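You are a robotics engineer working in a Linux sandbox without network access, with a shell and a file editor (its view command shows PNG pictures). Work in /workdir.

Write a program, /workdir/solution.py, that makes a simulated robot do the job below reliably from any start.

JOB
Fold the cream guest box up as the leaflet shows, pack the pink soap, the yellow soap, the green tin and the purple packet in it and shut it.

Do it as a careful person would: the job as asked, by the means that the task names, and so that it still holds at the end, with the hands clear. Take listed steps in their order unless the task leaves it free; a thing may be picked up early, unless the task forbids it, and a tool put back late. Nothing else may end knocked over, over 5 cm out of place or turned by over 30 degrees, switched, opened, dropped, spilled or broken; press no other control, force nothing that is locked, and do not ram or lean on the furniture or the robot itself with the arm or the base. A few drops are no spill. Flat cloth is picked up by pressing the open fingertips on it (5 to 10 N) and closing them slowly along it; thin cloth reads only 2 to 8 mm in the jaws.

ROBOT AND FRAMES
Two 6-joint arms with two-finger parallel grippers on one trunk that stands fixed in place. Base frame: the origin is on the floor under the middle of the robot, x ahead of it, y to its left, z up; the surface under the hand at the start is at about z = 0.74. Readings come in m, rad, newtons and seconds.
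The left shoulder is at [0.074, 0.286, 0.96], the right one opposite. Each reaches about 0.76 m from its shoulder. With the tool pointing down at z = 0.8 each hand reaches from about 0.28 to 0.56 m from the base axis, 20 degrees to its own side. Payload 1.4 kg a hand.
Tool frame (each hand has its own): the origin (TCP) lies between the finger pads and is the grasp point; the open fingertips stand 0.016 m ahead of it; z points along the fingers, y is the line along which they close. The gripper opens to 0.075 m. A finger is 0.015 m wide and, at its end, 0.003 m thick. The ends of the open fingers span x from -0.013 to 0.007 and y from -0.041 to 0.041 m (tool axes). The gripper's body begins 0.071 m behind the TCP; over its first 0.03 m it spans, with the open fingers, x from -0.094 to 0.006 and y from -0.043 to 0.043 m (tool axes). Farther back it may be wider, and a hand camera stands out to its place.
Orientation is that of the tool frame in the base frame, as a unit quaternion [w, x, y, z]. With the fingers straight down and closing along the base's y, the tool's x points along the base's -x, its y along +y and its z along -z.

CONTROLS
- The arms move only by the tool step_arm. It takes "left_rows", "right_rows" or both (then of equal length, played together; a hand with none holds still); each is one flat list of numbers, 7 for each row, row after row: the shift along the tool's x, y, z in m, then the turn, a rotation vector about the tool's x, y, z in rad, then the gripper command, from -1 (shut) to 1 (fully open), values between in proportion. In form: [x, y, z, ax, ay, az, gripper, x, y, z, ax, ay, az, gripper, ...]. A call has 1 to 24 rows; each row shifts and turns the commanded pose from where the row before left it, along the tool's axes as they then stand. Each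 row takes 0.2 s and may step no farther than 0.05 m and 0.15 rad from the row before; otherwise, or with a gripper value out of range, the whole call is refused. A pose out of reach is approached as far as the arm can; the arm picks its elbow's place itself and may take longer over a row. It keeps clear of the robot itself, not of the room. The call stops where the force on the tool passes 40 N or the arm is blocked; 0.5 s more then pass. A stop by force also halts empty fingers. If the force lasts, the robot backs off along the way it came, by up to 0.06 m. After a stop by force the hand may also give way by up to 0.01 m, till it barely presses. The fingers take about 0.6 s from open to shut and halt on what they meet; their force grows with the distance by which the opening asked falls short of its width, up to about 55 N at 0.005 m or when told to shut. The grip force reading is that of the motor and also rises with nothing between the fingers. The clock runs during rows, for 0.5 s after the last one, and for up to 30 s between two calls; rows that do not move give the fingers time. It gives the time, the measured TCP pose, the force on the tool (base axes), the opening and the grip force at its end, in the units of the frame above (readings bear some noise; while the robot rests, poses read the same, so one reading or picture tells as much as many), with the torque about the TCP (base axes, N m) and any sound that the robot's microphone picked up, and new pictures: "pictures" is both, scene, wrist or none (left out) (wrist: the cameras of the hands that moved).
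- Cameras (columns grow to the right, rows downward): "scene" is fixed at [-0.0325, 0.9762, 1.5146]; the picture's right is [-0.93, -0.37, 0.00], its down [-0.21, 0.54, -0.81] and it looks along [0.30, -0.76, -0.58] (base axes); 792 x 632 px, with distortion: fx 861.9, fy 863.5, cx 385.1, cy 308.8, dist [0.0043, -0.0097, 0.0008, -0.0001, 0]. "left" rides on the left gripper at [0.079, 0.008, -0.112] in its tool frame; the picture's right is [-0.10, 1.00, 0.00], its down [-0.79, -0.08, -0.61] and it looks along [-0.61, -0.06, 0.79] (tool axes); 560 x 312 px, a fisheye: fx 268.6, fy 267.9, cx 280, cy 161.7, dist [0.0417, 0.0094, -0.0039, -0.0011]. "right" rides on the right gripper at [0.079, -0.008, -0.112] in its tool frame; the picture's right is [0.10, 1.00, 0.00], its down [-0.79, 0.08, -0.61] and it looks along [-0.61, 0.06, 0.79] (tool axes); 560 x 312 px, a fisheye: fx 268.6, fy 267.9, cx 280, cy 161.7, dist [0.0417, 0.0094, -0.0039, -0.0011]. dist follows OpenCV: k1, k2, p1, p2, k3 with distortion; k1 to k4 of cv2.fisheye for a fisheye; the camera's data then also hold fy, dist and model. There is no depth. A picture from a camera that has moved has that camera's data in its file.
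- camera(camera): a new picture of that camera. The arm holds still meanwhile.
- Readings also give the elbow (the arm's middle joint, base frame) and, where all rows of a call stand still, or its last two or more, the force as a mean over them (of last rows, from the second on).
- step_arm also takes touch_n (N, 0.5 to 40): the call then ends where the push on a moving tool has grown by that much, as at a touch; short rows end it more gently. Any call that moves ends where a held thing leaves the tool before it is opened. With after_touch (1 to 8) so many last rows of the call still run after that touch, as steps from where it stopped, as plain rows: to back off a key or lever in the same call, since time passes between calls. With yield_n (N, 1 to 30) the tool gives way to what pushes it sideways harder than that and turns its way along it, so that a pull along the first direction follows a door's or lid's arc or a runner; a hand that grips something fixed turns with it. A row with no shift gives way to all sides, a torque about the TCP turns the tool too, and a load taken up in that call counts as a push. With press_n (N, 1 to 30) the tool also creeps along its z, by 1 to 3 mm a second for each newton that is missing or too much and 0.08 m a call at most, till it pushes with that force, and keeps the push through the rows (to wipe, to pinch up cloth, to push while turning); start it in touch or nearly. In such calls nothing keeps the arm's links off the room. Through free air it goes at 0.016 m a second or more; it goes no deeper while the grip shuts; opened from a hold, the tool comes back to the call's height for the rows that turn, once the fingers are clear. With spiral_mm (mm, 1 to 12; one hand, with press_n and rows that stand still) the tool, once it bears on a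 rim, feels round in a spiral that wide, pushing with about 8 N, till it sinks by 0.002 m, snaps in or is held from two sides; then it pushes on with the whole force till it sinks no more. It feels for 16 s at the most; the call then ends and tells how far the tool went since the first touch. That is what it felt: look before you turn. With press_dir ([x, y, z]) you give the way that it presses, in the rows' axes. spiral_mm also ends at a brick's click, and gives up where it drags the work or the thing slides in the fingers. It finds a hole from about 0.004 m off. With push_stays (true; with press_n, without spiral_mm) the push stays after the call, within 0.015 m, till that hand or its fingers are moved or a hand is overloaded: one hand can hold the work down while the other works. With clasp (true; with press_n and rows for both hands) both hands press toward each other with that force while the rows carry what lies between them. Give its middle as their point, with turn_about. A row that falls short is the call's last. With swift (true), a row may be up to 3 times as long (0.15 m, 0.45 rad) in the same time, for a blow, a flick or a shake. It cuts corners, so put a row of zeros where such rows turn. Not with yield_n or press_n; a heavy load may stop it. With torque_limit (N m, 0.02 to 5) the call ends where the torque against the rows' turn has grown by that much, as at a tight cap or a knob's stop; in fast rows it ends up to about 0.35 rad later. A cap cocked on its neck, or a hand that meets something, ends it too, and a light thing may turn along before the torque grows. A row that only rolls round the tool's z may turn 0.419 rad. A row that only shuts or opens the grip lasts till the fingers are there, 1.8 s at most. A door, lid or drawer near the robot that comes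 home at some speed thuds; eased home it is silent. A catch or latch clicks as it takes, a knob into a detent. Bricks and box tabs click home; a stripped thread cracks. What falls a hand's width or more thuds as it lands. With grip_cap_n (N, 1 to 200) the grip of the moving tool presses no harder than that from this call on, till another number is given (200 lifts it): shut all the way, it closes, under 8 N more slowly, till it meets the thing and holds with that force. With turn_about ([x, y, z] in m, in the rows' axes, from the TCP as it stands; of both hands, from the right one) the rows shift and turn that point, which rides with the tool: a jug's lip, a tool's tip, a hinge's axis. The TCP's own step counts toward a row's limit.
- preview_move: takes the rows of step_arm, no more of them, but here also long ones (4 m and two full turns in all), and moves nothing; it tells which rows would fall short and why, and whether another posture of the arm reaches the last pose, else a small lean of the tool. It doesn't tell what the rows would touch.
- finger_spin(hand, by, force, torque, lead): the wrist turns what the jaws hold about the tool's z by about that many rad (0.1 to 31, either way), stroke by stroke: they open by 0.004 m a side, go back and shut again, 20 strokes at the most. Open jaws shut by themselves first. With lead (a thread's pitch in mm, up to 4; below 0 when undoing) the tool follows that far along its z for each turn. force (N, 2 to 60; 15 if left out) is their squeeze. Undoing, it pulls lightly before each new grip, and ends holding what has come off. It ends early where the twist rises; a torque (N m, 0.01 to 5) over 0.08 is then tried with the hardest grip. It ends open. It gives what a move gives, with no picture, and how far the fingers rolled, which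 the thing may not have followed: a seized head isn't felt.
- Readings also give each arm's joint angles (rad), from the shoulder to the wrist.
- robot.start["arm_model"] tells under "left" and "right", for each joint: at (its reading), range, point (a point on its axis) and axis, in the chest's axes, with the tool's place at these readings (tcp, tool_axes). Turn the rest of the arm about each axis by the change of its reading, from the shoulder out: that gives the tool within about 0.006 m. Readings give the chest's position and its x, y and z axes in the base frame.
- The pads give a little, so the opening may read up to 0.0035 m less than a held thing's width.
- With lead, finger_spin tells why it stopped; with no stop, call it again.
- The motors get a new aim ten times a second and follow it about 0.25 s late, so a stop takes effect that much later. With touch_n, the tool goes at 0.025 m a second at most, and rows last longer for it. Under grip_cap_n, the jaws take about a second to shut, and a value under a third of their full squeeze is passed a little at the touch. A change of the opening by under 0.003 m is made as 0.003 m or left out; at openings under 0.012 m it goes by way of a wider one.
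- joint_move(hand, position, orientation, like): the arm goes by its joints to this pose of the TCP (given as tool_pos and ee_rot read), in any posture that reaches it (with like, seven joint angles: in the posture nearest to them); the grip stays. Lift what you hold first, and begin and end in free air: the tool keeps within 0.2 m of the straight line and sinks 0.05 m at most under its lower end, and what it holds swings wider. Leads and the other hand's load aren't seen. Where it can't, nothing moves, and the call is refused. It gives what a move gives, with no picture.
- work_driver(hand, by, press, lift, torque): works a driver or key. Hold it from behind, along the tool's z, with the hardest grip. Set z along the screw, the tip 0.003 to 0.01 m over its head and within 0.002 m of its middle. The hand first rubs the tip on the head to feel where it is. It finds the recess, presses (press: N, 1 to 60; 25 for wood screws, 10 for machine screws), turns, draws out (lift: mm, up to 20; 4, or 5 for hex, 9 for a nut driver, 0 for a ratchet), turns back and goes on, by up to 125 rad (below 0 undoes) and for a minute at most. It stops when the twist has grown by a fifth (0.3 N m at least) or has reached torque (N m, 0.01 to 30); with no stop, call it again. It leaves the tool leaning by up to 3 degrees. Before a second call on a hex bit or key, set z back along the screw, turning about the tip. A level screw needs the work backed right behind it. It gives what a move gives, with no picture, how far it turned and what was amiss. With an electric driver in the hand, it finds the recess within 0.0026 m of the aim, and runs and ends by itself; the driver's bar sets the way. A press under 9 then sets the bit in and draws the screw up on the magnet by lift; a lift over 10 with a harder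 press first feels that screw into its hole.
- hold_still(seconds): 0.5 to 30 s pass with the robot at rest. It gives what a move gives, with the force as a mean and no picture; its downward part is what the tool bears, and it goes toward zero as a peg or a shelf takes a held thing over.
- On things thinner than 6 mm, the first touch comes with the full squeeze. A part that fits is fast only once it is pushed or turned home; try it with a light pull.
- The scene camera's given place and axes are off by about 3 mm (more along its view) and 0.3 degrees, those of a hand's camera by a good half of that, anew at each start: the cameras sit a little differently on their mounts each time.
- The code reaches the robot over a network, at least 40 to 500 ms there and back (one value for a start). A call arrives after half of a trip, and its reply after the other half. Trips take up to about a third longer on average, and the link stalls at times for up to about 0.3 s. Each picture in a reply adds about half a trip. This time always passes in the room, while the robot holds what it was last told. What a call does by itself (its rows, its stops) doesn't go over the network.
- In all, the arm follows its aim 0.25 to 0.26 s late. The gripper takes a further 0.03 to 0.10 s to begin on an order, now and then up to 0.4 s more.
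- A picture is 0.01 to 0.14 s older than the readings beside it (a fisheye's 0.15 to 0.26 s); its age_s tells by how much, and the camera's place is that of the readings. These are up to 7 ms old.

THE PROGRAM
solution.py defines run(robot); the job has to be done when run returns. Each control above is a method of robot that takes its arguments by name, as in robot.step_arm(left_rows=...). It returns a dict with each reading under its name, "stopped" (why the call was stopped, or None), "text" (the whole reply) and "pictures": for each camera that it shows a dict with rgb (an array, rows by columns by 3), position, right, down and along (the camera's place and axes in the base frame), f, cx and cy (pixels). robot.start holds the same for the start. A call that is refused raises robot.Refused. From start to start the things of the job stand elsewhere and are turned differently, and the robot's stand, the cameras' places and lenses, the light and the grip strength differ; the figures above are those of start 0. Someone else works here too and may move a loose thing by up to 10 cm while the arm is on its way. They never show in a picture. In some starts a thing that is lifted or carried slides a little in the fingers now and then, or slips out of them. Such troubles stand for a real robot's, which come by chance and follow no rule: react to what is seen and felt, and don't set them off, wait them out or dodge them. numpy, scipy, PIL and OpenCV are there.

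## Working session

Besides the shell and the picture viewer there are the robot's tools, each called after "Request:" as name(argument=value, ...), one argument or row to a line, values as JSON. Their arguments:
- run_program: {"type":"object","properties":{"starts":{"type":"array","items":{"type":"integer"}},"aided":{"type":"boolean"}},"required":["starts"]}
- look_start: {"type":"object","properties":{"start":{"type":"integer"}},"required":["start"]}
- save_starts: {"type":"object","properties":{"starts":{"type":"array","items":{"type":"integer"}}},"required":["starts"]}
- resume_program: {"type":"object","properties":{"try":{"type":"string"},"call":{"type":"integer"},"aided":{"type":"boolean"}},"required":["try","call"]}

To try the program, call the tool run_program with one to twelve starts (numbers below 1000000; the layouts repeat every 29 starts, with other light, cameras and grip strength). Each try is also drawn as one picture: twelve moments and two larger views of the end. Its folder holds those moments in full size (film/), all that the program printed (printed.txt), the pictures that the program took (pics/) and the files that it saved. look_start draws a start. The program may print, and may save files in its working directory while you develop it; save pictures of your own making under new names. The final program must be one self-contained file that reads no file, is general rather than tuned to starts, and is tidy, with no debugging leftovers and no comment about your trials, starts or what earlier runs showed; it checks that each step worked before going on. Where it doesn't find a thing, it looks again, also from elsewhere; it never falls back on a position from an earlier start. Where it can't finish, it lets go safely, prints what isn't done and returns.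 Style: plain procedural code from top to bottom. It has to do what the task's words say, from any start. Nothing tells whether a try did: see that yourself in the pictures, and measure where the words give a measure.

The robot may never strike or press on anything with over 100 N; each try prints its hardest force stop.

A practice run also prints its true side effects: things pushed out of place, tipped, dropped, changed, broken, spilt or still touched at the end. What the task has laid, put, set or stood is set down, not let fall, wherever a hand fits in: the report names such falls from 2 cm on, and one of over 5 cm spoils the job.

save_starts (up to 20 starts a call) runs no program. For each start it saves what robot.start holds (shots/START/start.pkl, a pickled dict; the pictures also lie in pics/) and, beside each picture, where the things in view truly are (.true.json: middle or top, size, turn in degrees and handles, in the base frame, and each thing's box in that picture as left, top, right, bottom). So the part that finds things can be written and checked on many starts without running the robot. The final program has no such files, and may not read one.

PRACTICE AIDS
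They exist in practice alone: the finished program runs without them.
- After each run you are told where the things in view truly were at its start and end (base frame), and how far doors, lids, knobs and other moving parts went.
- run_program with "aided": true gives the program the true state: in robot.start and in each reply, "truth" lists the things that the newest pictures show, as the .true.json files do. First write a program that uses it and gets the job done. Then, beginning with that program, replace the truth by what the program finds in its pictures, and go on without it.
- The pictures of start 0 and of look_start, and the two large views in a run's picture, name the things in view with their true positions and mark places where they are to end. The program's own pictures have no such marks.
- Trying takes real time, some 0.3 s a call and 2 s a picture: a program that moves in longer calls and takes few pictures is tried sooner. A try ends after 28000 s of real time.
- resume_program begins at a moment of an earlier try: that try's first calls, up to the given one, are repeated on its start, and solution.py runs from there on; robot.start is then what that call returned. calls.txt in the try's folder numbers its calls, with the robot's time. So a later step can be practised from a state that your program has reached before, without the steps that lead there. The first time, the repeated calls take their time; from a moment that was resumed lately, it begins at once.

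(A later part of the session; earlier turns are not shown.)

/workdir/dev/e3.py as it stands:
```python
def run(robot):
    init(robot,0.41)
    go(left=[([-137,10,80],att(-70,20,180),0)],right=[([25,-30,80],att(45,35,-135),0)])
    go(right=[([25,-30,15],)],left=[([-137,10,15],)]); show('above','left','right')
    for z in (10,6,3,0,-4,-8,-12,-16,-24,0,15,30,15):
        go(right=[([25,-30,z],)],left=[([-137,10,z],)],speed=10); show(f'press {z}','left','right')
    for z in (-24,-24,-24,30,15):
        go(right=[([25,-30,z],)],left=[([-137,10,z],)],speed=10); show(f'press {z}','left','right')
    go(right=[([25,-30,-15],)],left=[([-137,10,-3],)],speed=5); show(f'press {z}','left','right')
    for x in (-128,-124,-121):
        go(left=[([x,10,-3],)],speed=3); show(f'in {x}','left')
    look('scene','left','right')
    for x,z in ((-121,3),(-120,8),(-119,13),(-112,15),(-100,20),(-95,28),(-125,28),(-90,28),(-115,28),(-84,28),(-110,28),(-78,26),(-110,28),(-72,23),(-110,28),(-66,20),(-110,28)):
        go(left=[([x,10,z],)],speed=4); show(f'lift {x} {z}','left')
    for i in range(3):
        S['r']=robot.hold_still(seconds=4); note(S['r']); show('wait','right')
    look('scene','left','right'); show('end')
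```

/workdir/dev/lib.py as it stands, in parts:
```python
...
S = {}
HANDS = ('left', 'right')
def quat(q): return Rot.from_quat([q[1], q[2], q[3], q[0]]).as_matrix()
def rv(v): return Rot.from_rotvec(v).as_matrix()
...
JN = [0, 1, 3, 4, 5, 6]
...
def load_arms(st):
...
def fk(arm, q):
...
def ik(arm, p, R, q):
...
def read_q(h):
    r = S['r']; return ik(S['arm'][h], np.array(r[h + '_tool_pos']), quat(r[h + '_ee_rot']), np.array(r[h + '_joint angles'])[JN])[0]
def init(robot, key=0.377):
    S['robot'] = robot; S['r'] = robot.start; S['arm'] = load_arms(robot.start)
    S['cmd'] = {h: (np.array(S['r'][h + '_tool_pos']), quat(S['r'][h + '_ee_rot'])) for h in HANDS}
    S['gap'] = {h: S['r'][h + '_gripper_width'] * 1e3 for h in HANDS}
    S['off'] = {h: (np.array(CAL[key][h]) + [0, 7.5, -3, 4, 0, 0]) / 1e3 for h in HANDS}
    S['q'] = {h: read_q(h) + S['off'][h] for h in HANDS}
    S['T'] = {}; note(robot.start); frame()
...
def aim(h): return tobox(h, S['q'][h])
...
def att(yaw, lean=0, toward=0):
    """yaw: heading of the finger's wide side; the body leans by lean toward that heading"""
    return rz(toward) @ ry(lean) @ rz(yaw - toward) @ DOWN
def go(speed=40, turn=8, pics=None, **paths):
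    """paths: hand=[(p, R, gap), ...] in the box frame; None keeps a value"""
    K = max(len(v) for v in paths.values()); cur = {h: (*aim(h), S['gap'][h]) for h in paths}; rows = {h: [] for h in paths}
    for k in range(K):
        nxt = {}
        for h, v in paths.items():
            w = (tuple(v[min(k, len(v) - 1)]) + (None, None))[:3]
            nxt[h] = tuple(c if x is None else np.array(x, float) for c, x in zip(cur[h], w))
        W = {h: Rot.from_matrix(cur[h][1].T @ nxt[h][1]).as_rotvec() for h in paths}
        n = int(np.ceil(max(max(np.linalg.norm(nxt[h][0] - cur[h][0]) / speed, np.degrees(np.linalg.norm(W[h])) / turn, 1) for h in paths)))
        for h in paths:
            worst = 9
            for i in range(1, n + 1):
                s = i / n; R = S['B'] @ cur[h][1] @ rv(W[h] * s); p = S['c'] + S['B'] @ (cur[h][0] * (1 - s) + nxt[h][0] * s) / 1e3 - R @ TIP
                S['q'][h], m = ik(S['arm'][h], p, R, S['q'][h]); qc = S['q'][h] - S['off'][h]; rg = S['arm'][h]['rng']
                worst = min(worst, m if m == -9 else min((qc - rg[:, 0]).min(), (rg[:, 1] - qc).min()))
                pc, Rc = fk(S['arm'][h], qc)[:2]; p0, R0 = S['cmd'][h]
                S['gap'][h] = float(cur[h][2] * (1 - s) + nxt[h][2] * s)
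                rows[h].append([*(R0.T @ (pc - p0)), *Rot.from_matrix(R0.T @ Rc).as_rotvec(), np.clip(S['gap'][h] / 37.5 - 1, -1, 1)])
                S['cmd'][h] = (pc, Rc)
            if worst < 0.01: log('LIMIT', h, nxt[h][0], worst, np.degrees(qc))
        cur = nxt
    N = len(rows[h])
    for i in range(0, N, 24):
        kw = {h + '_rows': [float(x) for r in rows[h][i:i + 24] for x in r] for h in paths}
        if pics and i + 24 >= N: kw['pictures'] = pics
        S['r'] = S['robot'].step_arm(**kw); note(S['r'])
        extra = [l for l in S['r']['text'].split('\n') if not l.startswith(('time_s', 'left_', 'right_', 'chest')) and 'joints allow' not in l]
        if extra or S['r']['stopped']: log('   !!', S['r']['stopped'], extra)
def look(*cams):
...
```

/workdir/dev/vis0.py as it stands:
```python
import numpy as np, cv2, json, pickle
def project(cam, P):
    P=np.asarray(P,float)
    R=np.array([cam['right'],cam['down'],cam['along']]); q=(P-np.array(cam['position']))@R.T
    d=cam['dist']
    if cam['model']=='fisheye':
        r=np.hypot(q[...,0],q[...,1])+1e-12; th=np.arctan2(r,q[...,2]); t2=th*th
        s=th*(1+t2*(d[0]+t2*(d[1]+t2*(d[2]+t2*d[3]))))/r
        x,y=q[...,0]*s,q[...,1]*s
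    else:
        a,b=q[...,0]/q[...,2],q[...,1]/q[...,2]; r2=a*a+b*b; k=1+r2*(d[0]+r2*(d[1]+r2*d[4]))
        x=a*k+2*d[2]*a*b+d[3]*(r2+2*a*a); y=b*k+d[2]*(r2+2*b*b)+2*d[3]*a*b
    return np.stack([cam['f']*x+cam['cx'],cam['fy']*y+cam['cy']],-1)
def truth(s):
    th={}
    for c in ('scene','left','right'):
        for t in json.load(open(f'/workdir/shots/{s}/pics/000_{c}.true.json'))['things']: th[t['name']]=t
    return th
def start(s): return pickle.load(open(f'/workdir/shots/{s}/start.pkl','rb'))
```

Request:
run_program(
  starts=[6],
  aided=true,
)

```text
start 6: the program ran to its end; ended at 72 s after 50 calls; force stops 0; side effects: none; picture: runs/006_start6/film.png
truly, at the start (base frame, m): cream guest box middle [0.41, 0.105, 0.741], turned 7.0 degrees; pink soap middle [0.299, -0.165, 0.756], turned -81.0 degrees; cream guest box inside top [0.409, 0.107, 0.743], turned 7.0 degrees; yellow soap middle [0.313, -0.248, 0.756], turned -81.0 degrees; green tin middle [0.374, -0.153, 0.755], turned -81.0 degrees; purple packet middle [0.388, -0.236, 0.756], turned -81.0 degrees; cream guest box left side middle [0.304, 0.093, 0.741], turned to 0.0 degrees (shut 90.0, open 0.0); cream guest box left front ear middle [0.315, 0.006, 0.741], turned to -0.0 degrees (shut 90.0, open 0.0); cream guest box left back ear middle [0.294, 0.178, 0.741], turned to 0.0 degrees (shut 90.0, open 0.0); cream guest box front wall middle [0.42, 0.02, 0.741], turned to -0.0 degrees (shut 90.0, open 0.0); cream guest box wall top middle [0.422, -0.003, 0.741], turned to -0.0 degrees (shut 90.0, open 0.0); cream guest box inner wall middle [0.425, -0.025, 0.741], turned to 0.0 degrees (shut 90.0, open 0.0); cream guest box back wall middle [0.399, 0.191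, 0.741], turned to -0.0 degrees (shut 90.0, open 0.0); cherry wood tray middle [0.343, -0.2, 0.746], turned -81.0 degrees; cream guest box left lid wing middle [0.294, 0.262, 0.741], turned to 0.0 degrees (shut 90.0, open 0.0); cream guest box lid middle [0.39, 0.271, 0.741], turned to 0.0 degrees (shut 90.0, open 0.0)
truly, at the end (base frame, m): cream guest box middle [0.41, 0.105, 0.741], turned 7.0 degrees; pink soap middle [0.299, -0.165, 0.756], turned -81.0 degrees; cream guest box inside top [0.409, 0.107, 0.743], turned 7.0 degrees; yellow soap middle [0.313, -0.248, 0.756], turned -81.0 degrees; green tin middle [0.374, -0.153, 0.755], turned -81.0 degrees; purple packet middle [0.388, -0.236, 0.756], turned -81.0 degrees; cream guest box left side middle [0.304, 0.093, 0.741], turned to 0.0 degrees (shut 90.0, open 0.0); cream guest box left front ear middle [0.315, 0.006, 0.741], turned to -0.0 degrees (shut 90.0, open 0.0); cream guest box inner wall middle [0.425, -0.025, 0.741], turned to 0.0 degrees (shut 90.0, open 0.0); cream guest box wall top middle [0.422, -0.003, 0.741], turned to -0.0 degrees (shut 90.0, open 0.0); cream guest box front wall middle [0.42, 0.02, 0.741], turned to -0.0 degrees (shut 90.0, open 0.0); cream guest box left back ear middle [0.294, 0.178, 0.741], turned to 0.0 degrees (shut 90.0, open 0.0); cherry wood tray middle [0.343, -0.2, 0.746], turned -81.0 degrees; cream guest box right front ear middle [0.525, 0.031, 0.741], turned to -0.0 degrees (shut 90.0, open 0.0); cream guest box left lid wing middle [0.294, 0.262, 0.741], turned to 0.0 degrees (shut 90.0, open 0.0); cream guest box back wall middle [0.399, 0.191, 0.741], turned to -0.0 degrees (shut 90.0, open 0.0)
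truly, parts that move: cream guest box left side turns from 90 (shut) to 0 (open) degrees: 0 at the start, 0 to 0 on the way, 0 at the end; cream guest box left front ear turns from 90 (shut) to 0 (open) degrees: -0 at the start, -0 to -0 on the way, -0 at the end; cream guest box left back ear turns from 90 (shut) to 0 (open) degrees: 0 at the start, 0 to 0 on the way, 0 at the end; cream guest box front wall turns from 90 (shut) to 0 (open) degrees: -0 at the start, -0 to -0 on the way, -0 at the end; cream guest box wall top turns from 90 (shut) to 0 (open) degrees: -0 at the start, -0 to -0 on the way, -0 at the end; cream guest box inner wall turns from 90 (shut) to 0 (open) degrees: 0 at the start, 0 to 0 on the way, 0 at the end; cream guest box back wall turns from 90 (shut) to 0 (open) degrees: -0 at the start, -0 to -0 on the way, -0 at the end; cream guest box left lid wing turns from 90 (shut) to 0 (open) degrees: 0 at the start, 0 to 0 on the way, 0 at the end
```

```bash
cd /workdir; cat $(ls -d runs/* | tail -1)/log.txt
```

```text
   !! None ['right hand out of reach, approached as far as the arm can: row 6 (row 6: the arm would meet the other arm; short by 0.015 m and 0.052 rad)']
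   !! None ['left hand out of reach, approached as far as the arm can: row 1 (row 1: the arm would meet the other arm; short by 0.022 m and 0.0 rad)', 'right hand out of reach, approached as far as the arm can: row 1 (row 1: the arm would meet the other arm; short by 0.012 m and 0.0 rad)']
3 above l:[-140.7  -13.7  117.8] F[-0.3  0.1  0.2] r:[ -62.1 -141.8  144.4] F[ 0.5  0.  -0.6] box [0 0 1] 7.0 0 
4 press 10 l:[-141.8  -13.6  112.4] F[-0.8  1.1 -0.1] r:[ -63.1 -140.9  141.6] F[ 1.3 -0.2  0.7] box [0 0 1] 7.0 0 
5 press 6 l:[-141.6  -14.3  109.3] F[-0.1 -1.1  0.1] r:[ -63.9 -140.8  138.3] F[1.3 0.  0.1] box [0 0 1] 7.0 0 
6 press 3 l:[-141.9  -13.5  106.3] F[-0.4  1.4 -0.1] r:[ -64.8 -141.3  135.4] F[0.9 0.4 0.3] box [0 0 1] 7.0 0 
6 press 0 l:[-142.1  -13.3  102.8] F[0.2 0.1 1. ] r:[ -65.4 -140.9  133.4] F[1.9 1.9 1. ] box [0 0 1] 7.0 0 
7 press -4 l:[-141.9  -14.    99.2] F[ 0.1 -0.2  0.3] r:[ -67.7 -141.5  128.9] F[ 0.8  0.9 -0.2] box [0 0 1] 7.0 0 
8 press -8 l:[-142.   -14.2   95.9] F[-0.1  0.4  0.8] r:[ -68.7 -141.4  126.6] F[0.6 0.  0.2] box [0 0 1] 7.0 0 
9 press -12 l:[-142.5  -15.    92.4] F[ 0.1 -0.2  0.4] r:[ -68.4 -141.   124. ] F[0.5 0.8 0.4] box [0 0 1] 7.0 0 
   !! stopped in row 1 (left hand): the arm was blocked (arm near the other arm); the commanded pose is now the measured one ['stops so far: 1', 'stopped in row 1 (left hand): the arm was blocked (arm near the other arm); the commanded pose is now the measured one']
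10 press -16 l:[-142.4  -14.9   92.6] F[0.4 0.9 0.7] r:[ -68.9 -141.2  123.5] F[-0.1 -0.6  0. ] box [0 0 1] 7.0 0 
   !! None ['right hand out of reach, approached as far as the arm can: row 1 (row 1: the arm would meet the other arm; short by 0.008 m and 0.0 rad)', 'stops so far: 1']
10 press -24 l:[-142.3  -16.5   87.1] F[-0.2  0.2  0.2] r:[ -68.8 -141.3  123.3] F[-0.2  0.8 -0.1] box [0 0 1] 7.0 0 
   !! None ['stops so far: 1']
12 press 0 l:[-143.2  -12.3  105.2] F[-0.4 -0.6 -0.4] r:[ -62.7 -138.8  145. ] F[-0.6 -0.5 -0.3] box [0 0 1] 7.0 0 
   !! None ['stops so far: 1']
12 press 15 l:[-142.2  -11.9  119.8] F[-0.2 -1.5 -1.4] r:[ -58.7 -137.9  159.7] F[-0.4 -0.1  0.1] box [0 0 1] 7.0 0 
   !! None ['stops so far: 1']
14 press 30 l:[-141.   -10.2  135.4] F[-0.5  0.3 -0.3] r:[ -54.4 -138.2  174.5] F[-3.8 -0.9 -1.3] box [0 0 1] 7.0 0 
   !! None ['stops so far: 1']
15 press 15 l:[-139.9  -12.5  126. ] F[ 0.2 -0.2  0.5] r:[ -57.2 -139.4  161.9] F[0.6 0.3 0.3] box [0 0 1] 7.0 0 
   !! None ['stops so far: 1']
16 press -24 l:[-142.7  -16.3   88. ] F[0.7 0.7 0. ] r:[ -67.8 -142.   125.5] F[-0.2  0.5  0.6] box [0 0 1] 7.0 0 
   !! None ['stops so far: 1']
17 press -24 l:[-142.6  -16.2   88.1] F[0.7 0.7 0.1] r:[ -67.9 -141.7  125.1] F[0.6 0.4 1.2] box [0 0 1] 7.0 0 
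   !! None ['stops so far: 1']
18 press -24 l:[-142.6  -16.2   88.1] F[ 0.5 -0.2  0.1] r:[ -67.9 -141.8  125.1] F[ 1.  -0.1  0.6] box [0 0 1] 7.0 0 
   !! None ['stops so far: 1']
19 press 30 l:[-139.9  -11.6  136.9] F[-0.9  0.  -0.8] r:[ -53.7 -137.6  177.3] F[-1.4 -1.4 -1.4] box [0 0 1] 7.0 0 
   !! None ['stops so far: 1']
20 press 15 l:[-140.2  -13.3  127.1] F[ 2.  -1.3  1.5] r:[ -56.6 -139.9  161.8] F[2.4 1.3 0.2] box [0 0 1] 7.0 0 
   !! None ['stops so far: 1']
22 press 15 l:[-139.6  -14.5  108.9] F[-0.2 -0.4  1.1] r:[ -64.1 -141.2  134.1] F[1.7 1.  1. ] box [0 0 1] 7.0 0 
   !! None ['stops so far: 1']
24 in -128 l:[-135.2  -11.9  109.3] F[-0.1 -1.   0.2] box [0 0 1] 7.0 0 
   !! None ['stops so far: 1']
25 in -124 l:[-135.1  -11.9  109.3] F[-0.4 -0.1  1.1] box [0 0 1] 7.0 0 
   !! None ['stops so far: 1']
26 in -121 l:[-135.1  -11.9  109.3] F[ 0.1 -0.4  0.1] box [0 0 1] 7.0 0 
   !! None ['left hand out of reach, approached as far as the arm can: row 1 (row 1: the arm would meet the other arm; short by 0.003 m and 0.0 rad)', 'stops so far: 1']
27 lift -121 3 l:[-135.1  -11.9  109.3] F[-0.2 -0.6 -0.4] box [0 0 1] 7.0 0 
   !! None ['stops so far: 1']
28 lift -120 8 l:[-133.9  -10.9  109.4] F[ 0.3 -0.2 -0.4] box [0 0 1] 7.0 0 
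   !! None ['stops so far: 1']
29 lift -119 13 l:[-133.7   -7.4  110.7] F[-0.1  0.3 -1.1] box [0 0 1] 7.0 0 
   !! None ['left hand out of reach, approached as far as the arm can: row 2 (row 2: the arm would meet the other arm; short by 0.003 m and 0.0 rad)', 'stops so far: 1']
30 lift -112 15 l:[-132.3   -7.6  112.1] F[-0.2 -0.1 -1.1] box [0 0 1] 7.0 0 
   !! None ['left hand out of reach, approached as far as the arm can: row 1 (row 1: the arm would meet the other arm; short by 0.003 m and 0.0 rad)', 'stops so far: 1']
31 lift -100 20 l:[-132.3   -7.6  112.1] F[-0.5 -0.3 -0.8] box [0 0 1] 7.0 0 
   !! None ['left hand out of reach, approached as far as the arm can: row 2 (row 2: the arm would meet the other arm; short by 0.003 m and 0.0 rad)', 'stops so far: 1']
32 lift -95 28 l:[-132.3   -7.6  112.1] F[-0.4 -1.2  0.2] box [0 0 1] 7.0 0 
   !! None ['stops so far: 1']
34 lift -125 28 l:[-158.3  -18.9  116.4] F[ 0.1 -0.4 -0.1] box [0 0 1] 7.0 0 
   !! None ['left hand out of reach, approached as far as the arm can: row 7 (row 7: the arm would meet the other arm; short by 0.004 m and 0.0 rad)', 'stops so far: 1']
36 lift -90 28 l:[-141.2  -10.7  116.3] F[-0.8 -0.2 -0.4] box [0 0 1] 7.0 0 
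   !! None ['stops so far: 1']
38 lift -115 28 l:[-161.6  -21.9  117.1] F[-0.  -1.1  0.9] box [0 0 1] 7.0 0 
   !! None ['left hand out of reach, approached as far as the arm can: row 8 (row 8: the arm would meet the other arm; short by 0.004 m and 0.0 rad)', 'stops so far: 1']
40 lift -84 28 l:[-139.9  -10.8  117.1] F[-0.6  1.  -0.5] box [0 0 1] 7.0 0 
   !! None ['stops so far: 1']
42 lift -110 28 l:[-161.9  -21.4  117.4] F[ 0.7 -1.4 -0.2] box [0 0 1] 7.0 0 
   !! None ['left hand out of reach, approached as far as the arm can: row 9 (row 9: the arm would meet the other arm; short by 0.003 m and 0.0 rad)', 'stops so far: 1']
44 lift -78 26 l:[-138.   -10.3  116.6] F[ 0.4 -0.1  0.1] box [0 0 1] 7.0 0 
   !! None ['stops so far: 1']
47 lift -110 28 l:[-166.5  -21.9  117.9] F[ 1.2 -0.3  0.1] box [0 0 1] 7.0 0 
   !! None ['left hand out of reach, approached as far as the arm can: row 10 (row 10: the arm would meet the other arm; short by 0.004 m and 0.0 rad)', 'stops so far: 1']
49 lift -72 23 l:[-136.9  -10.4  114.2] F[ 0.2 -0.5  0.2] box [0 0 1] 7.0 0 
   !! None ['stops so far: 1']
52 lift -110 28 l:[-171.9  -23.4  119.4] F[-0.5 -0.4 -0.8] box [0 0 1] 7.0 0 
   !! None ['left hand out of reach, approached as far as the arm can: row 12 (row 12: the arm would meet the other arm; short by 0.003 m and 0.0 rad)', 'stops so far: 1']
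55 lift -66 20 l:[-134.9   -9.9  111.1] F[-0.9  0.6  0.9] box [0 0 1] 7.0 0 
   !! None ['stops so far: 1']
58 lift -110 28 l:[-175.2  -25.4  119.4] F[ 0.   0.4 -1.1] box [0 0 1] 7.0 0 
63 wait r:[ -64.3 -140.9  134.1] F[0.9 0.5 1.1] box [0 0 1] 7.0 0 
67 wait r:[ -64.3 -140.9  134.1] F[ 0.8 -0.1  0. ] box [0 0 1] 7.0 0 
72 wait r:[ -64.3 -140.9  134.1] F[0.8 0.3 0.5] box [0 0 1] 7.0 0 
72 end box [0 0 1] 7.0 0 
```

```bash
cd /workdir; python3 -c "
import cv2,glob,numpy as np
a=[cv2.imread(sorted(glob.glob(f'runs/{r}/pics/*scene.png'))[1]) for r in ('005_start0','006_start6')]
cv2.imwrite('v/a.jpg',np.hstack(a))"
```

```text
(no output)
```

View /workdir/v/a.jpg

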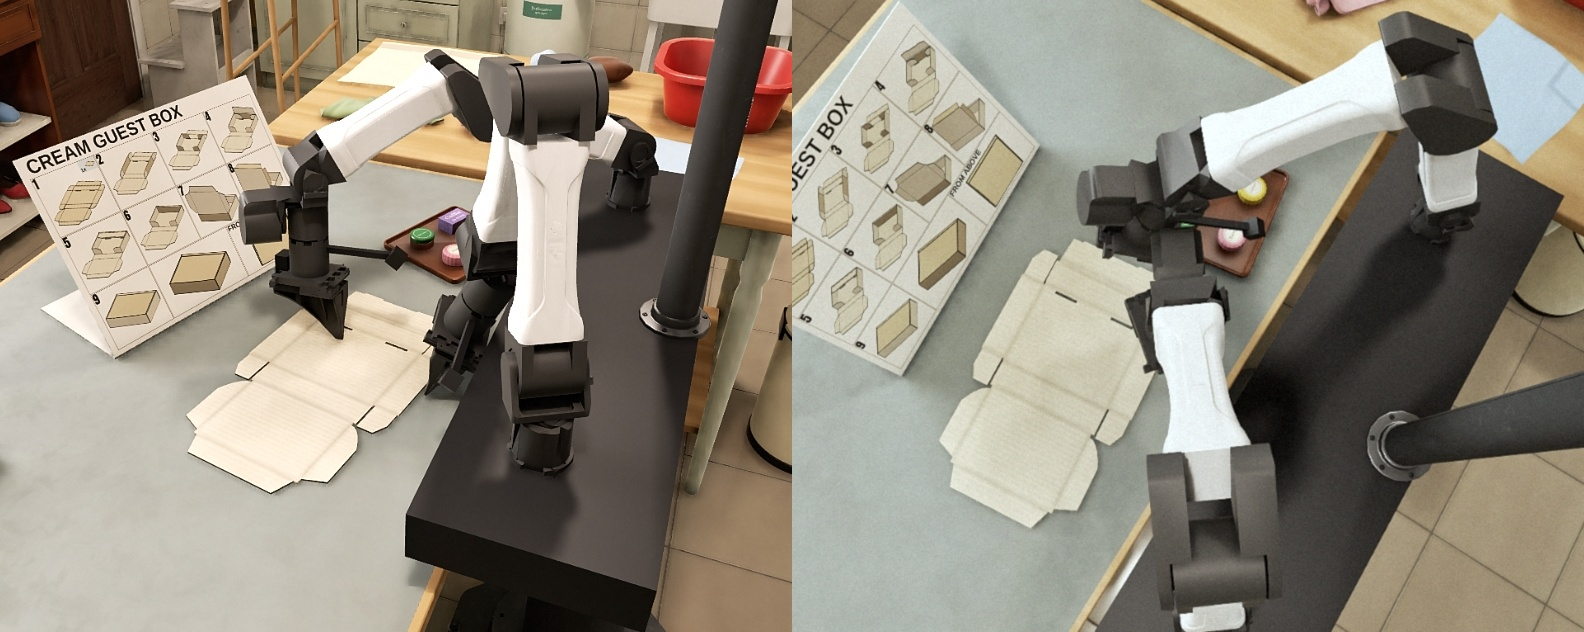

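```bash
cd /workdir; cat >> dev/lib.py <<'E'
def _line(a, b, r, n): return [[*p, r] for p in np.linspace(a, b, n)]
def hand_balls(gap):
    b = _line([-44, 0, -165], [-44, 0, -110], 33, 3) + _line([-10, 0, -112], [70, 0, -112], 7, 6) + [[82, 0, -116, 17]]
    for y in (-25, 0, 25): b += _line([-78, y, -80], [-10, y, -80], 19, 4)
    for s in (-1, 1):
        for z, x0, t in ((13, -3, 3), (7, -9, 4), (0, -17, 5.5), (-10, -28, 7.5), (-20, -40, 11.5), (-32, -55, 17), (-52, -94, 23)):
            b += _line([x0 + t / 2, s * (gap + t) / 2, z], [6 - t / 2, s * (gap + t) / 2, z], t / 2, 5)
    return np.array(b) / 1e3
def balls(arm, q, gap):
    p, R, pts, axs = fk(arm, q); hb = hand_balls(gap)
    f = pts[3] - pts[2]; f /= np.linalg.norm(f); up = np.cross(f, axs[2]); w = p + R @ [-0.044, 0, -0.165]; o = pts[4] - w; o /= np.linalg.norm(o)
    b = _line(pts[1] * .3 + pts[2] * .7, pts[2], .045, 2) + _line(pts[2] + .058 * up + .015 * f, pts[3], .036, 8) + _line(pts[3] + .035 * o, w + .06 * o, .036, 3)
    return np.vstack([b, np.c_[hb[:, :3] @ R.T + p, hb[:, 3]]])
def apart(a, b): return (np.linalg.norm(a[:, None, :3] - b[None, :, :3], axis=2) - a[:, None, 3] - b[None, :, 3]).min()
def shelf(a): return (np.linalg.norm(np.maximum(abs(a[:, :3] - [0.02, 0, 0.89]) - [0.12, 0.42, 0.03], 0), axis=1) - a[:, 3])[2:].min()
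E
cat > dev/dry.py <<'E'
import sys,os; sys.path.insert(0,'/workdir/dev')
from vis0 import start,truth,project
exec(open('/workdir/solution.py').read())
class Fake:
    def __init__(s,n):
        s.start=start(n) if isinstance(n,int) else pickle.load(open(n,'rb'))
        if 'truth' not in s.start: s.start['truth']=list(truth(n).values())
        s.r=dict(s.start); s.r['text']=''; s.arm=load_arms(s.start); s.n=0
        s.q={h:np.array(s.r[h+'_joint angles'])[JN] for h in HANDS}; s.c={h:(np.array(s.r[h+'_tool_pos']),quat(s.r[h+'_ee_rot'])) for h in HANDS}; s.g={h:s.r[h+'_gripper_width']*1e3 for h in HANDS}
    def step_arm(s,**kw):
        rows={h:np.reshape(kw[h+'_rows'],(-1,7)) for h in HANDS if h+'_rows' in kw}; n=len(list(rows.values())[0]); s.n+=1; m=np.ones(5)
        for i in range(n):
            for h in rows:
                r=rows[h][i]; p,R=s.c[h]; s.c[h]=(p+R@r[:3],R@rv(r[3:6])); s.q[h]=ik(s.arm[h],*s.c[h],s.q[h])[0]; s.g[h]=(r[6]+1)*37.5
                if np.linalg.norm(r[:3])>.05 or np.linalg.norm(r[3:6])>.15: print('REFUSED',s.n,h,r)
            a,b=[balls(s.arm[h],s.q[h],s.g[h]) for h in HANDS]
            m=np.minimum(m,[apart(a,b),shelf(a),shelf(b)]+[(c[:,2]-c[:,3])[c[:,3]>.011].min()-.74 for c in (a,b)])
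        if m.min()<0.015: print('call',s.n,'arms,shelfL,shelfR,tableL,tableR',m*1e3,[aim(h)[0] for h in HANDS])
        for h in HANDS:
            x=Rot.from_matrix(s.c[h][1]).as_quat(); s.r[h+'_tool_pos']=s.c[h][0]; s.r[h+'_ee_rot']=np.roll(x,1); s.r[h+'_joint angles']=np.insert(s.q[h],2,0); s.r[h+'_gripper_width']=s.g[h]/1e3
        s.r['time_s']+=n*.2+.8; return dict(s.r)
    def hold_still(s,**k): return dict(s.r)
    def camera(s,camera):
        if camera=='scene': print('q',[np.degrees(s.q[h]).round() for h in HANDS],'apart',round(1e3*apart(*[balls(s.arm[h],s.q[h],s.g[h]) for h in HANDS])))
        return {}
def log(*a):
    if a[0]=='LIMIT': print(*a)
if __name__=='__main__':
    os.chdir('/tmp'); f=Fake(int(sys.argv[1]) if sys.argv[1].isdigit() else '/workdir/'+sys.argv[1]); run(f); print('calls',f.n,'time',round(f.r['time_s']))
E
sed -i "s/'chest'))/'chest', 'stops so'))/; s/        if extra or S\['r'\]\['stopped'\]: log('   !!', S\['r'\]\['stopped'\], extra)/&\n        if S['r']['stopped'] or 'out of reach' in S['r']['text']: look('scene'); raise RuntimeError('stopped')/" dev/lib.py
sed -i "s/    go(left=\[(\[-137,10,80\].*/    go(left=[([-137,10,80],att(50,20,170),0)]); go(right=[([25,-30,80],att(0,35,-90),0)])/" dev/e3.py
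cat dev/lib.py dev/e3.py > solution.py; python3 dev/dry.py 6 | tail
```

```text
q [array([ 38.,  20., 146.,   2.,  99.,  95.]), array([34., 70., 59., 34., 57., 30.])] apart 102
q [array([ 36.,  13., 143.,  11.,  99.,  93.]), array([34., 70., 59., 34., 57., 30.])] apart 100
calls 42 time 70
```

Request:
run_program(
  starts=[6],
  aided=true,
)

```text
start 6: the program crashed; ended at 8 s after 6 calls; force stops 0; side effects: none; picture: runs/007_start6/film.png
truly, at the start (base frame, m): cream guest box middle [0.41, 0.105, 0.741], turned 7.0 degrees; pink soap middle [0.299, -0.165, 0.756], turned -81.0 degrees; cream guest box inside top [0.409, 0.107, 0.743], turned 7.0 degrees; yellow soap middle [0.313, -0.248, 0.756], turned -81.0 degrees; green tin middle [0.374, -0.153, 0.755], turned -81.0 degrees; purple packet middle [0.388, -0.236, 0.756], turned -81.0 degrees; cream guest box left side middle [0.304, 0.093, 0.741], turned to 0.0 degrees (shut 90.0, open 0.0); cream guest box left front ear middle [0.315, 0.006, 0.741], turned to -0.0 degrees (shut 90.0, open 0.0); cream guest box left back ear middle [0.294, 0.178, 0.741], turned to 0.0 degrees (shut 90.0, open 0.0); cream guest box front wall middle [0.42, 0.02, 0.741], turned to -0.0 degrees (shut 90.0, open 0.0); cream guest box wall top middle [0.422, -0.003, 0.741], turned to -0.0 degrees (shut 90.0, open 0.0); cream guest box inner wall middle [0.425, -0.025, 0.741], turned to 0.0 degrees (shut 90.0, open 0.0); cream guest box back wall middle [0.399, 0.191, 0.741], turned to -0.0 degrees (shut 90.0, open 0.0); cherry wood tray middle [0.343, -0.2, 0.746], turned -81.0 degrees; cream guest box left lid wing middle [0.294, 0.262, 0.741], turned to 0.0 degrees (shut 90.0, open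 0.0); cream guest box lid middle [0.39, 0.271, 0.741], turned to 0.0 degrees (shut 90.0, open 0.0)
truly, at the end (base frame, m): cream guest box middle [0.41, 0.105, 0.741], turned 7.0 degrees; pink soap middle [0.299, -0.165, 0.756], turned -81.0 degrees; cream guest box inside top [0.409, 0.107, 0.743], turned 7.0 degrees; yellow soap middle [0.313, -0.248, 0.756], turned -81.0 degrees; green tin middle [0.374, -0.153, 0.755], turned -81.0 degrees; purple packet middle [0.388, -0.236, 0.756], turned -81.0 degrees; cream guest box left side middle [0.304, 0.093, 0.741], turned to 0.0 degrees (shut 90.0, open 0.0); cream guest box front wall middle [0.42, 0.02, 0.741], turned to -0.0 degrees (shut 90.0, open 0.0); cream guest box wall top middle [0.422, -0.003, 0.741], turned to -0.0 degrees (shut 90.0, open 0.0); cream guest box left back ear middle [0.294, 0.178, 0.741], turned to 0.0 degrees (shut 90.0, open 0.0); cream guest box right side middle [0.515, 0.118, 0.741], turned to 0.0 degrees (shut 90.0, open 0.0); cream guest box right front ear middle [0.525, 0.031, 0.741], turned to -0.0 degrees (shut 90.0, open 0.0); cream guest box inner wall middle [0.425, -0.025, 0.741], turned to 0.0 degrees (shut 90.0, open 0.0); cream guest box left front ear middle [0.315, 0.006, 0.741], turned to -0.0 degrees (shut 90.0, open 0.0); cream guest box back wall middle [0.399, 0.191, 0.741], turned to -0.0 degrees (shut 90.0, open 0.0); cream guest box right back ear middle [0.505, 0.203, 0.741], turned to 0.0 degrees (shut 90.0, open 0.0)
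truly, parts that move: cream guest box left side turns from 90 (shut) to 0 (open) degrees: 0 at the start, 0 to 0 on the way, 0 at the end; cream guest box left front ear turns from 90 (shut) to 0 (open) degrees: -0 at the start, -0 to -0 on the way, -0 at the end; cream guest box left back ear turns from 90 (shut) to 0 (open) degrees: 0 at the start, 0 to 0 on the way, 0 at the end; cream guest box front wall turns from 90 (shut) to 0 (open) degrees: -0 at the start, -0 to -0 on the way, -0 at the end; cream guest box wall top turns from 90 (shut) to 0 (open) degrees: -0 at the start, -0 to -0 on the way, -0 at the end; cream guest box inner wall turns from 90 (shut) to 0 (open) degrees: 0 at the start, 0 to 0 on the way, 0 at the end; cream guest box back wall turns from 90 (shut) to 0 (open) degrees: -0 at the start, -0 to -0 on the way, -0 at the end; cream guest box left lid wing turns from 90 (shut) to 0 (open) degrees: 0 at the start, 0 to 0 on the way, 0 at the end
Traceback (most recent call last):
  File "solution.py", line 127, in run
    go(right=[([25,-30,z],)],left=[([-137,10,z],)],speed=10); show(f'press {z}','left','right')
    ~~^^^^^^^^^^^^^^^^^^^^^^^^^^^^^^^^^^^^^^^^^^^^^^^^^^^^^^
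  File "solution.py", line 99, in go
    if S['r']['stopped'] or 'out of reach' in S['r']['text']: look('scene'); raise RuntimeError('stopped')
                                                                             ^^^^^^^^^^^^^^^^^^^^^^^^^^^^^
RuntimeError: stopped
```

```bash
cd /workdir; cat $(ls -d runs/* | tail -1)/log.txt | sed 's/box \[0 0 1\] 7.0 0//'
```

```text
6 above l:[-137.4   10.1   18.6] F[-0.7 -0.5  1.4] r:[ 26.6 -31.2  18.2] F[-5.5 -2.6  1.2]  
7 press 10 l:[-136.2    8.    14.6] F[-0.1  0.2  0.9] r:[ 27.6 -31.   14.6] F[-0.9 -0.4  1.3]  
   !! None ["left hand out of reach, approached as far as the arm can: row 1 (row 1: the arm would meet the robot's body; short by 0.004 m and 0.0 rad)"]
```

```bash
cd /workdir; cat > dev/e4.py <<'E'
def run(robot):
    init(robot,0.41); S['c']=np.array([0,0,.74]); S['B']=np.eye(3); S['off']={h:np.zeros(6) for h in HANDS}; S['q']={h:read_q(h) for h in HANDS}
    go(left=[([380,260,170],att(0),0)],right=[([380,-260,170],att(0),0)])
    rng=np.random.default_rng(0); out=[]; A=S['arm']; t0=time.time()
    def path(h,p,R):
        p0,R0=S['cmd'][h]; w=Rot.from_matrix(R0.T@R).as_rotvec(); q=S['q'][h]
        for s in (.25,.5,.75,1):
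            q,m=ik(A[h],p0+s*(p-p0),R0@rv(w*s),q)
            if m<0.05 or shelf(balls(A[h],q,0))<0.045: return None
        return q,[*(R0.T@(p-p0)),*w,-1]
    while len(out)<330 and time.time()-t0<420:
        mode='body' if len(out)<70 else 'arm'
        pl=np.array([rng.uniform(.3,.48),rng.uniform(.12,.25),rng.uniform(.76,.85)]); Rl=att(rng.uniform(-130,90),rng.uniform(0,50),rng.uniform(0,270))
        a=path('left',pl,Rl)
        if a is None: continue
        if mode=='arm':
            pr=np.array([rng.uniform(.3,.48),rng.uniform(0,.15),rng.uniform(.76,.85)]); Rr=att(rng.uniform(-70,150),rng.uniform(10,60),rng.uniform(-160,-60))
            b=path('right',pr,Rr); d=pr-pl
        else: b=(S['q']['right'],[0]*6+[-1]); d=np.array([-1,0,rng.uniform(-.3,.3)])
        if b is None: continue
        bb=balls(A['right'],b[0],0); d=d/np.linalg.norm(d)*0.004
        f=lambda q:apart(balls(A['left'],q,0),bb) if mode=='arm' else shelf(balls(A['left'],q,0))
        if not 0.04<f(a[0])<0.07: continue
        qs=[a[0]]
        for i in range(1,24):
            q,m=ik(A['left'],pl+d*i,Rl,qs[-1]); qs.append(q)
        if m<0.02: continue
        try: r=robot.preview_move(left_rows=[float(x) for x in a[1]+[*(Rl.T@d),0,0,0,-1]*23],right_rows=[float(x) for x in b[1]+([0]*6+[-1])*23])
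        except robot.Refused as e: log(e); continue
        out.append((mode,qs,b[0],r['text']))
    pickle.dump((A,out),open('probe.pkl','wb'))
E
cat dev/lib.py dev/e4.py > solution.py; python3 - <<'E'
import sys; sys.path.insert(0,'dev')
from vis0 import *
from scipy.optimize import least_squares
cam=start(0)['pictures']['scene']
for uv in ([405,515],[655,577],[580,157],[405,556]):
    for z in (0.86,0.9,0.92): print(uv,z,least_squares(lambda x:project(cam,[x[0],x[1],z])-uv,[0,0]).x.round(3),end=' ')
    print()
E
```

```text
[405, 515] 0.86 [0.159 0.437] [405, 515] 0.9 [0.147 0.47 ] [405, 515] 0.92 [0.141 0.487] 
[655, 577] 0.86 [-0.078  0.422] [655, 577] 0.9 [-0.076  0.456] [655, 577] 0.92 [-0.074  0.473] 
[580, 157] 0.86 [ 0.156 -0.426] [580, 157] 0.9 [ 0.144 -0.341] [580, 157] 0.92 [ 0.139 -0.298] 
[405, 556] 0.86 [0.142 0.483] [405, 556] 0.9 [0.131 0.513] [405, 556] 0.92 [0.126 0.529] 
```

Request:
run_program(
  starts=[6],
  aided=true,
)

```text
start 6: the program ran to its end; ended at 71 s after 331 calls; force stops 0; side effects: none; picture: runs/008_start6/film.png
truly, at the start (base frame, m): cream guest box middle [0.41, 0.105, 0.741], turned 7.0 degrees; pink soap middle [0.299, -0.165, 0.756], turned -81.0 degrees; cream guest box inside top [0.409, 0.107, 0.743], turned 7.0 degrees; yellow soap middle [0.313, -0.248, 0.756], turned -81.0 degrees; green tin middle [0.374, -0.153, 0.755], turned -81.0 degrees; purple packet middle [0.388, -0.236, 0.756], turned -81.0 degrees; cream guest box left side middle [0.304, 0.093, 0.741], turned to 0.0 degrees (shut 90.0, open 0.0); cream guest box left front ear middle [0.315, 0.006, 0.741], turned to -0.0 degrees (shut 90.0, open 0.0); cream guest box left back ear middle [0.294, 0.178, 0.741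], turned to 0.0 degrees (shut 90.0, open 0.0); cream guest box front wall middle [0.42, 0.02, 0.741], turned to -0.0 degrees (shut 90.0, open 0.0); cream guest box wall top middle [0.422, -0.003, 0.741], turned to -0.0 degrees (shut 90.0, open 0.0); cream guest box inner wall middle [0.425, -0.025, 0.741], turned to 0.0 degrees (shut 90.0, open 0.0); cream guest box back wall middle [0.399, 0.191, 0.741], turned to -0.0 degrees (shut 90.0, open 0.0); cherry wood tray middle [0.343, -0.2, 0.746], turned -81.0 degrees; cream guest box left lid wing middle [0.294, 0.262, 0.741], turned to 0.0 degrees (shut 90.0, open 0.0); cream guest box lid middle [0.39, 0.271, 0.741], turned to 0.0 degrees (shut 90.0, open 0.0)
truly, at the end (base frame, m): cream guest box middle [0.41, 0.105, 0.741], turned 7.0 degrees; pink soap middle [0.299, -0.165, 0.756], turned -81.0 degrees; cream guest box inside top [0.409, 0.107, 0.743], turned 7.0 degrees; yellow soap middle [0.313, -0.248, 0.756], turned -81.0 degrees; green tin middle [0.374, -0.153, 0.755], turned -81.0 degrees; purple packet middle [0.388, -0.236, 0.756], turned -81.0 degrees; cream guest box lid middle [0.39, 0.271, 0.741], turned to 0.0 degrees (shut 90.0, open 0.0); cherry wood tray middle [0.343, -0.2, 0.746], turned -81.0 degrees; cream guest box back wall middle [0.399, 0.191, 0.741], turned to -0.0 degrees (shut 90.0, open 0.0); cream guest box left lid wing middle [0.294, 0.262, 0.741], turned to 0.0 degrees (shut 90.0, open 0.0); cream guest box lid flap middle [0.381, 0.347, 0.741], turned to 0.0 degrees (shut 90.0, open 0.0); cream guest box right lid wing middle [0.485, 0.285, 0.741], turned to 0.0 degrees (shut 90.0, open 0.0); cream guest box left back ear middle [0.294, 0.178, 0.741], turned to 0.0 degrees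 (shut 90.0, open 0.0); cream guest box right back ear middle [0.505, 0.203, 0.741], turned to 0.0 degrees (shut 90.0, open 0.0); cream guest box left side middle [0.304, 0.093, 0.741], turned to 0.0 degrees (shut 90.0, open 0.0); cream guest box right side middle [0.515, 0.118, 0.741], turned to 0.0 degrees (shut 90.0, open 0.0)
truly, parts that move: cream guest box left side turns from 90 (shut) to 0 (open) degrees: 0 at the start, 0 to 0 on the way, 0 at the end; cream guest box left front ear turns from 90 (shut) to 0 (open) degrees: -0 at the start, -0 to -0 on the way, -0 at the end; cream guest box left back ear turns from 90 (shut) to 0 (open) degrees: 0 at the start, 0 to 0 on the way, 0 at the end; cream guest box front wall turns from 90 (shut) to 0 (open) degrees: -0 at the start, -0 to -0 on the way, -0 at the end; cream guest box wall top turns from 90 (shut) to 0 (open) degrees: -0 at the start, -0 to -0 on the way, -0 at the end; cream guest box inner wall turns from 90 (shut) to 0 (open) degrees: 0 at the start, 0 to 0 on the way, 0 at the end; cream guest box back wall turns from 90 (shut) to 0 (open) degrees: -0 at the start, -0 to -0 on the way, -0 at the end; cream guest box left lid wing turns from 90 (shut) to 0 (open) degrees: 0 at the start, 0 to 0 on the way, 0 at the end
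```

```bash
cd /workdir; cat > dev/ana3.py <<'E'
exec(open('dev/lib.py').read())
import re
A,out=pickle.load(open('runs/008_start6/probe.pkl','rb'))
nm=['up']*2+['fore']*8+['l4']*3+['l6']*3+['rod']*6+['cam']+['body']*12+['fing']*70
from collections import defaultdict
acc=defaultdict(list)
for mode,qs,qr,t in out:
    m=re.search(r'left hand would fall short.*?\(row (\d+): ([^;]*)',t)
    k=int(m.group(1))-1 if m else 23; why=m.group(2)[-12:] if m else 'none'
    a=balls(A['left'],qs[k],0); b=balls(A['right'],qr,0)
    if 'other' in why or mode=='arm' and not m:
        d=np.linalg.norm(a[:,None,:3]-b[None,:,:3],axis=2)-a[:,None,3]-b[None,:,3]; i,j=np.unravel_index(d.argmin(),d.shape); acc[(why,*sorted([nm[i],nm[j]]))].append(round(d.min()*1e3))
    else:
        d=[shelf(np.array([x]*3)) for x in a[2:]]; acc[(why,nm[2+np.argmin(d)])].append(round(min(d)*1e3))
for k in sorted(acc): print(k,*sorted(acc[k]))
E
python3 dev/ana3.py
```

```text
('he other arm', 'body', 'body') -31 -26 -24 -24 -23 -22 -22 -20 -20 -20 -19 -19 -18 -16 -16 -14 -13 -12 -12 -12 -11 -10 -10 -10 -6 -6 -5 -2 -2 -1 1 3
('he other arm', 'body', 'cam') -9 1
('he other arm', 'body', 'fing') -28 -25 -24 -22 -21 -21 -18 -17 -15 -13 -9 -7 -6 -6 -6 -3 -3 -2 -2 -1 4
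('he other arm', 'body', 'l4') -3 -2 0 1 5
('he other arm', 'body', 'rod') 1
('he other arm', 'cam', 'l4') -10 -7 4 45
('he other arm', 'cam', 'l6') -22 -19 -14 -13 -4
('he other arm', 'fing', 'fing') -7 -3
('he other arm', 'fing', 'l6') -13
('he other arm', 'fing', 'rod') 4
('he other arm', 'fore', 'l4') 11
('he other arm', 'l4', 'l4') -4 -4 -4 -3 -2 -2 -2 -2 0 1 1 7 13
('he other arm', 'l4', 'l6') 0 6
('none', 'body', 'body') -36 -30 -29 -29 -27 -25 -25 -25 -23 -22 -22 -22 -20 -18 -17 -17 -17 -16 -16 -15 -15 -12 -12 -11 -11 -11 -10 -10 -9 -7 -6 -5 -5 -5 -4 -4 -2 -1 7 7 8 9
('none', 'body', 'cam') -23 -21 -15 -15 -12 -9 -8 -8 -8 -5 -5 -4 7 9 9 9 26
('none', 'body', 'fing') -26 -26 -26 -24 -24 -23 -23 -22 -22 -21 -21 -21 -20 -20 -20 -20 -19 -19 -18 -18 -18 -17 -17 -16 -16 -16 -15 -14 -14 -13 -13 -12 -12 -10 -9 -9 -8 -7 -7 -7 -5 -4 -4 -3 -3 -3 -2 2 3 6 7 7 14
('none', 'body', 'rod') -19 -19 -10 -1
('none', 'cam') -17 -17 -17 -17 -17 -17 -17 -17 -17 -17 -17 -17 -17 -17 -17 -17 -17 -17 -17 -17 -16 -13 -9 -9 -8 -7 -6 -1 2 11 13 21 29
('none', 'cam', 'cam') -30 -29 -18
('none', 'cam', 'fing') -17 -15 -14 6
('none', 'cam', 'l4') 8 22 32
('none', 'cam', 'l6') 3
('none', 'cam', 'rod') -2 23
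('none', 'fing', 'fing') -12 -11 -10 -10 -10 -10 -9 -9 -9 -7 -6 -6 -6 -5 -5 -4 -4 -4 -4 -4 -4 -4 -4 -4 -3 -3 -2 -1 0 1 2 2 2 4 4 6 9 11 14
('none', 'fore', 'l4') -10
('none', 'l4', 'l4') 2
('none', 'l6') 4
("robot's body", 'cam') -17 -17 -16 -13 -1 3 8 10 11 11 12 13 15 18 19 20 21 21 22 22 24 24 25 25 25 26 27 30
("robot's body", 'fore') 48
("robot's body", 'l6') -7 -5 -1 1 8 16 18
```

```bash
cd /workdir; sed -i 's/\[0.02, 0, 0.89\]) - \[0.12, 0.42, 0.03\]/[0.04, 0, 0.83]) - [0.12, 0.43, 0.03]/' dev/lib.py; python3 dev/ana3.py | tail -3
sed -i "s/att(50,20,170)/att(-70,20,190)/" dev/e3.py
cat dev/lib.py dev/e3.py > solution.py; python3 dev/dry.py 6 | tail
```

```text
("robot's body", 'body') -6 -3 -2 -2 -1 0 16 42
("robot's body", 'cam') -11 -10 -9 -8 -7 -7 -7 -3 -3 -2 -2 -1 1 1 1 1 2 3 3 3 4 4 4 5 5 5
("robot's body", 'l6') -8 -2
call 2 arms,shelfL,shelfR,tableL,tableR [ 13.8  59.4 182.9 128.9 120.3] [array([-137.,   10.,   80.]), array([ 25., -30.,  80.])]
q [array([ 52.,  32., 124.,  21., 106., -10.]), array([34., 70., 59., 34., 57., 30.])] apart 29
call 39 arms,shelfL,shelfR,tableL,tableR [ 12.5  53.7 184.5  70.8  25.6] [array([-72.,  10.,  23.]), array([ 25., -30., -15.])]
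call 40 arms,shelfL,shelfR,tableL,tableR [ 13.8  50.7 184.5  71.3  25.6] [array([-110.,   10.,   28.]), array([ 25., -30., -15.])]
call 41 arms,shelfL,shelfR,tableL,tableR [ 10.1  53.5 184.5  67.7  25.6] [array([-66.,  10.,  20.]), array([ 25., -30., -15.])]
call 42 arms,shelfL,shelfR,tableL,tableR [ 11.   50.7 184.5  68.4  25.6] [array([-110.,   10.,   28.]), array([ 25., -30., -15.])]
q [array([ 50.,  27., 122.,  27., 106., -12.]), array([34., 70., 59., 34., 57., 30.])] apart 27
calls 42 time 70
```

Request:
run_program(
  starts=[6],
  aided=true,
)

```text
start 6: the program ran to its end; ended at 77 s after 51 calls; force stops 0; side effects: guest box is still touched; picture: runs/009_start6/film.png
truly, at the start (base frame, m): cream guest box middle [0.41, 0.105, 0.741], turned 7.0 degrees; pink soap middle [0.299, -0.165, 0.756], turned -81.0 degrees; cream guest box inside top [0.409, 0.107, 0.743], turned 7.0 degrees; yellow soap middle [0.313, -0.248, 0.756], turned -81.0 degrees; green tin middle [0.374, -0.153, 0.755], turned -81.0 degrees; purple packet middle [0.388, -0.236, 0.756], turned -81.0 degrees; cream guest box left side middle [0.304, 0.093, 0.741], turned to 0.0 degrees (shut 90.0, open 0.0); cream guest box left front ear middle [0.315, 0.006, 0.741], turned to -0.0 degrees (shut 90.0, open 0.0); cream guest box left back ear middle [0.294, 0.178, 0.741], turned to 0.0 degrees (shut 90.0, open 0.0); cream guest box front wall middle [0.42, 0.02, 0.741], turned to -0.0 degrees (shut 90.0, open 0.0); cream guest box wall top middle [0.422, -0.003, 0.741], turned to -0.0 degrees (shut 90.0, open 0.0); cream guest box inner wall middle [0.425, -0.025, 0.741], turned to 0.0 degrees (shut 90.0, open 0.0); cream guest box back wall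 middle [0.399, 0.191, 0.741], turned to -0.0 degrees (shut 90.0, open 0.0); cherry wood tray middle [0.343, -0.2, 0.746], turned -81.0 degrees; cream guest box left lid wing middle [0.294, 0.262, 0.741], turned to 0.0 degrees (shut 90.0, open 0.0); cream guest box lid middle [0.39, 0.271, 0.741], turned to 0.0 degrees (shut 90.0, open 0.0)
truly, at the end (base frame, m): cream guest box middle [0.414, 0.116, 0.741], turned 8.0 degrees; pink soap middle [0.299, -0.165, 0.756], turned -81.0 degrees; cream guest box inside top [0.414, 0.118, 0.743], turned 8.0 degrees; yellow soap middle [0.313, -0.248, 0.756], turned -81.0 degrees; green tin middle [0.374, -0.153, 0.755], turned -81.0 degrees; purple packet middle [0.388, -0.236, 0.756], turned -81.0 degrees; cream guest box left side middle [0.309, 0.102, 0.742], turned to 0.0 degrees (shut 90.0, open 0.0); cream guest box front wall middle [0.426, 0.031, 0.742], turned to 0.0 degrees (shut 90.0, open 0.0); cream guest box wall top middle [0.429, 0.008, 0.742], turned to -0.0 degrees (shut 90.0, open 0.0); cream guest box left back ear middle [0.298, 0.187, 0.742], turned to 0.0 degrees (shut 90.0, open 0.0); cream guest box right side middle [0.519, 0.13, 0.742], turned to 0.0 degrees (shut 90.0, open 0.0); cream guest box inner wall middle [0.432, -0.014, 0.742], turned to -0.0 degrees (shut 90.0, open 0.0); cream guest box left front ear middle [0.321, 0.016, 0.742], turned to 0.0 degrees (shut 90.0, open 0.0); cream guest box right front ear middle [0.531, 0.044, 0.742], turned to 0.0 degrees (shut 90.0, open 0.0); cream guest box back wall middle [0.403, 0.202, 0.741], turned to -0.0 degrees (shut 90.0, open 0.0); cream guest box right back ear middle [0.508, 0.215, 0.742], turned to 0.0 degrees (shut 90.0, open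 0.0)
truly, parts that move: cream guest box left side turns from 90 (shut) to 0 (open) degrees: 0 at the start, 0 to 0 on the way, 0 at the end; cream guest box left front ear turns from 90 (shut) to 0 (open) degrees: -0 at the start, -0 to -0 on the way, 0 at the end; cream guest box left back ear turns from 90 (shut) to 0 (open) degrees: 0 at the start, 0 to 0 on the way, 0 at the end; cream guest box front wall turns from 90 (shut) to 0 (open) degrees: -0 at the start, -0 to -0 on the way, 0 at the end; cream guest box wall top turns from 90 (shut) to 0 (open) degrees: -0 at the start, -0 to -0 on the way, -0 at the end; cream guest box inner wall turns from 90 (shut) to 0 (open) degrees: 0 at the start, 0 to 0 on the way, -0 at the end; cream guest box back wall turns from 90 (shut) to 0 (open) degrees: -0 at the start, -0 to -0 on the way, -0 at the end; cream guest box left lid wing turns from 90 (shut) to 0 (open) degrees: 0 at the start, 0 to 0 on the way, 0 at the end
```

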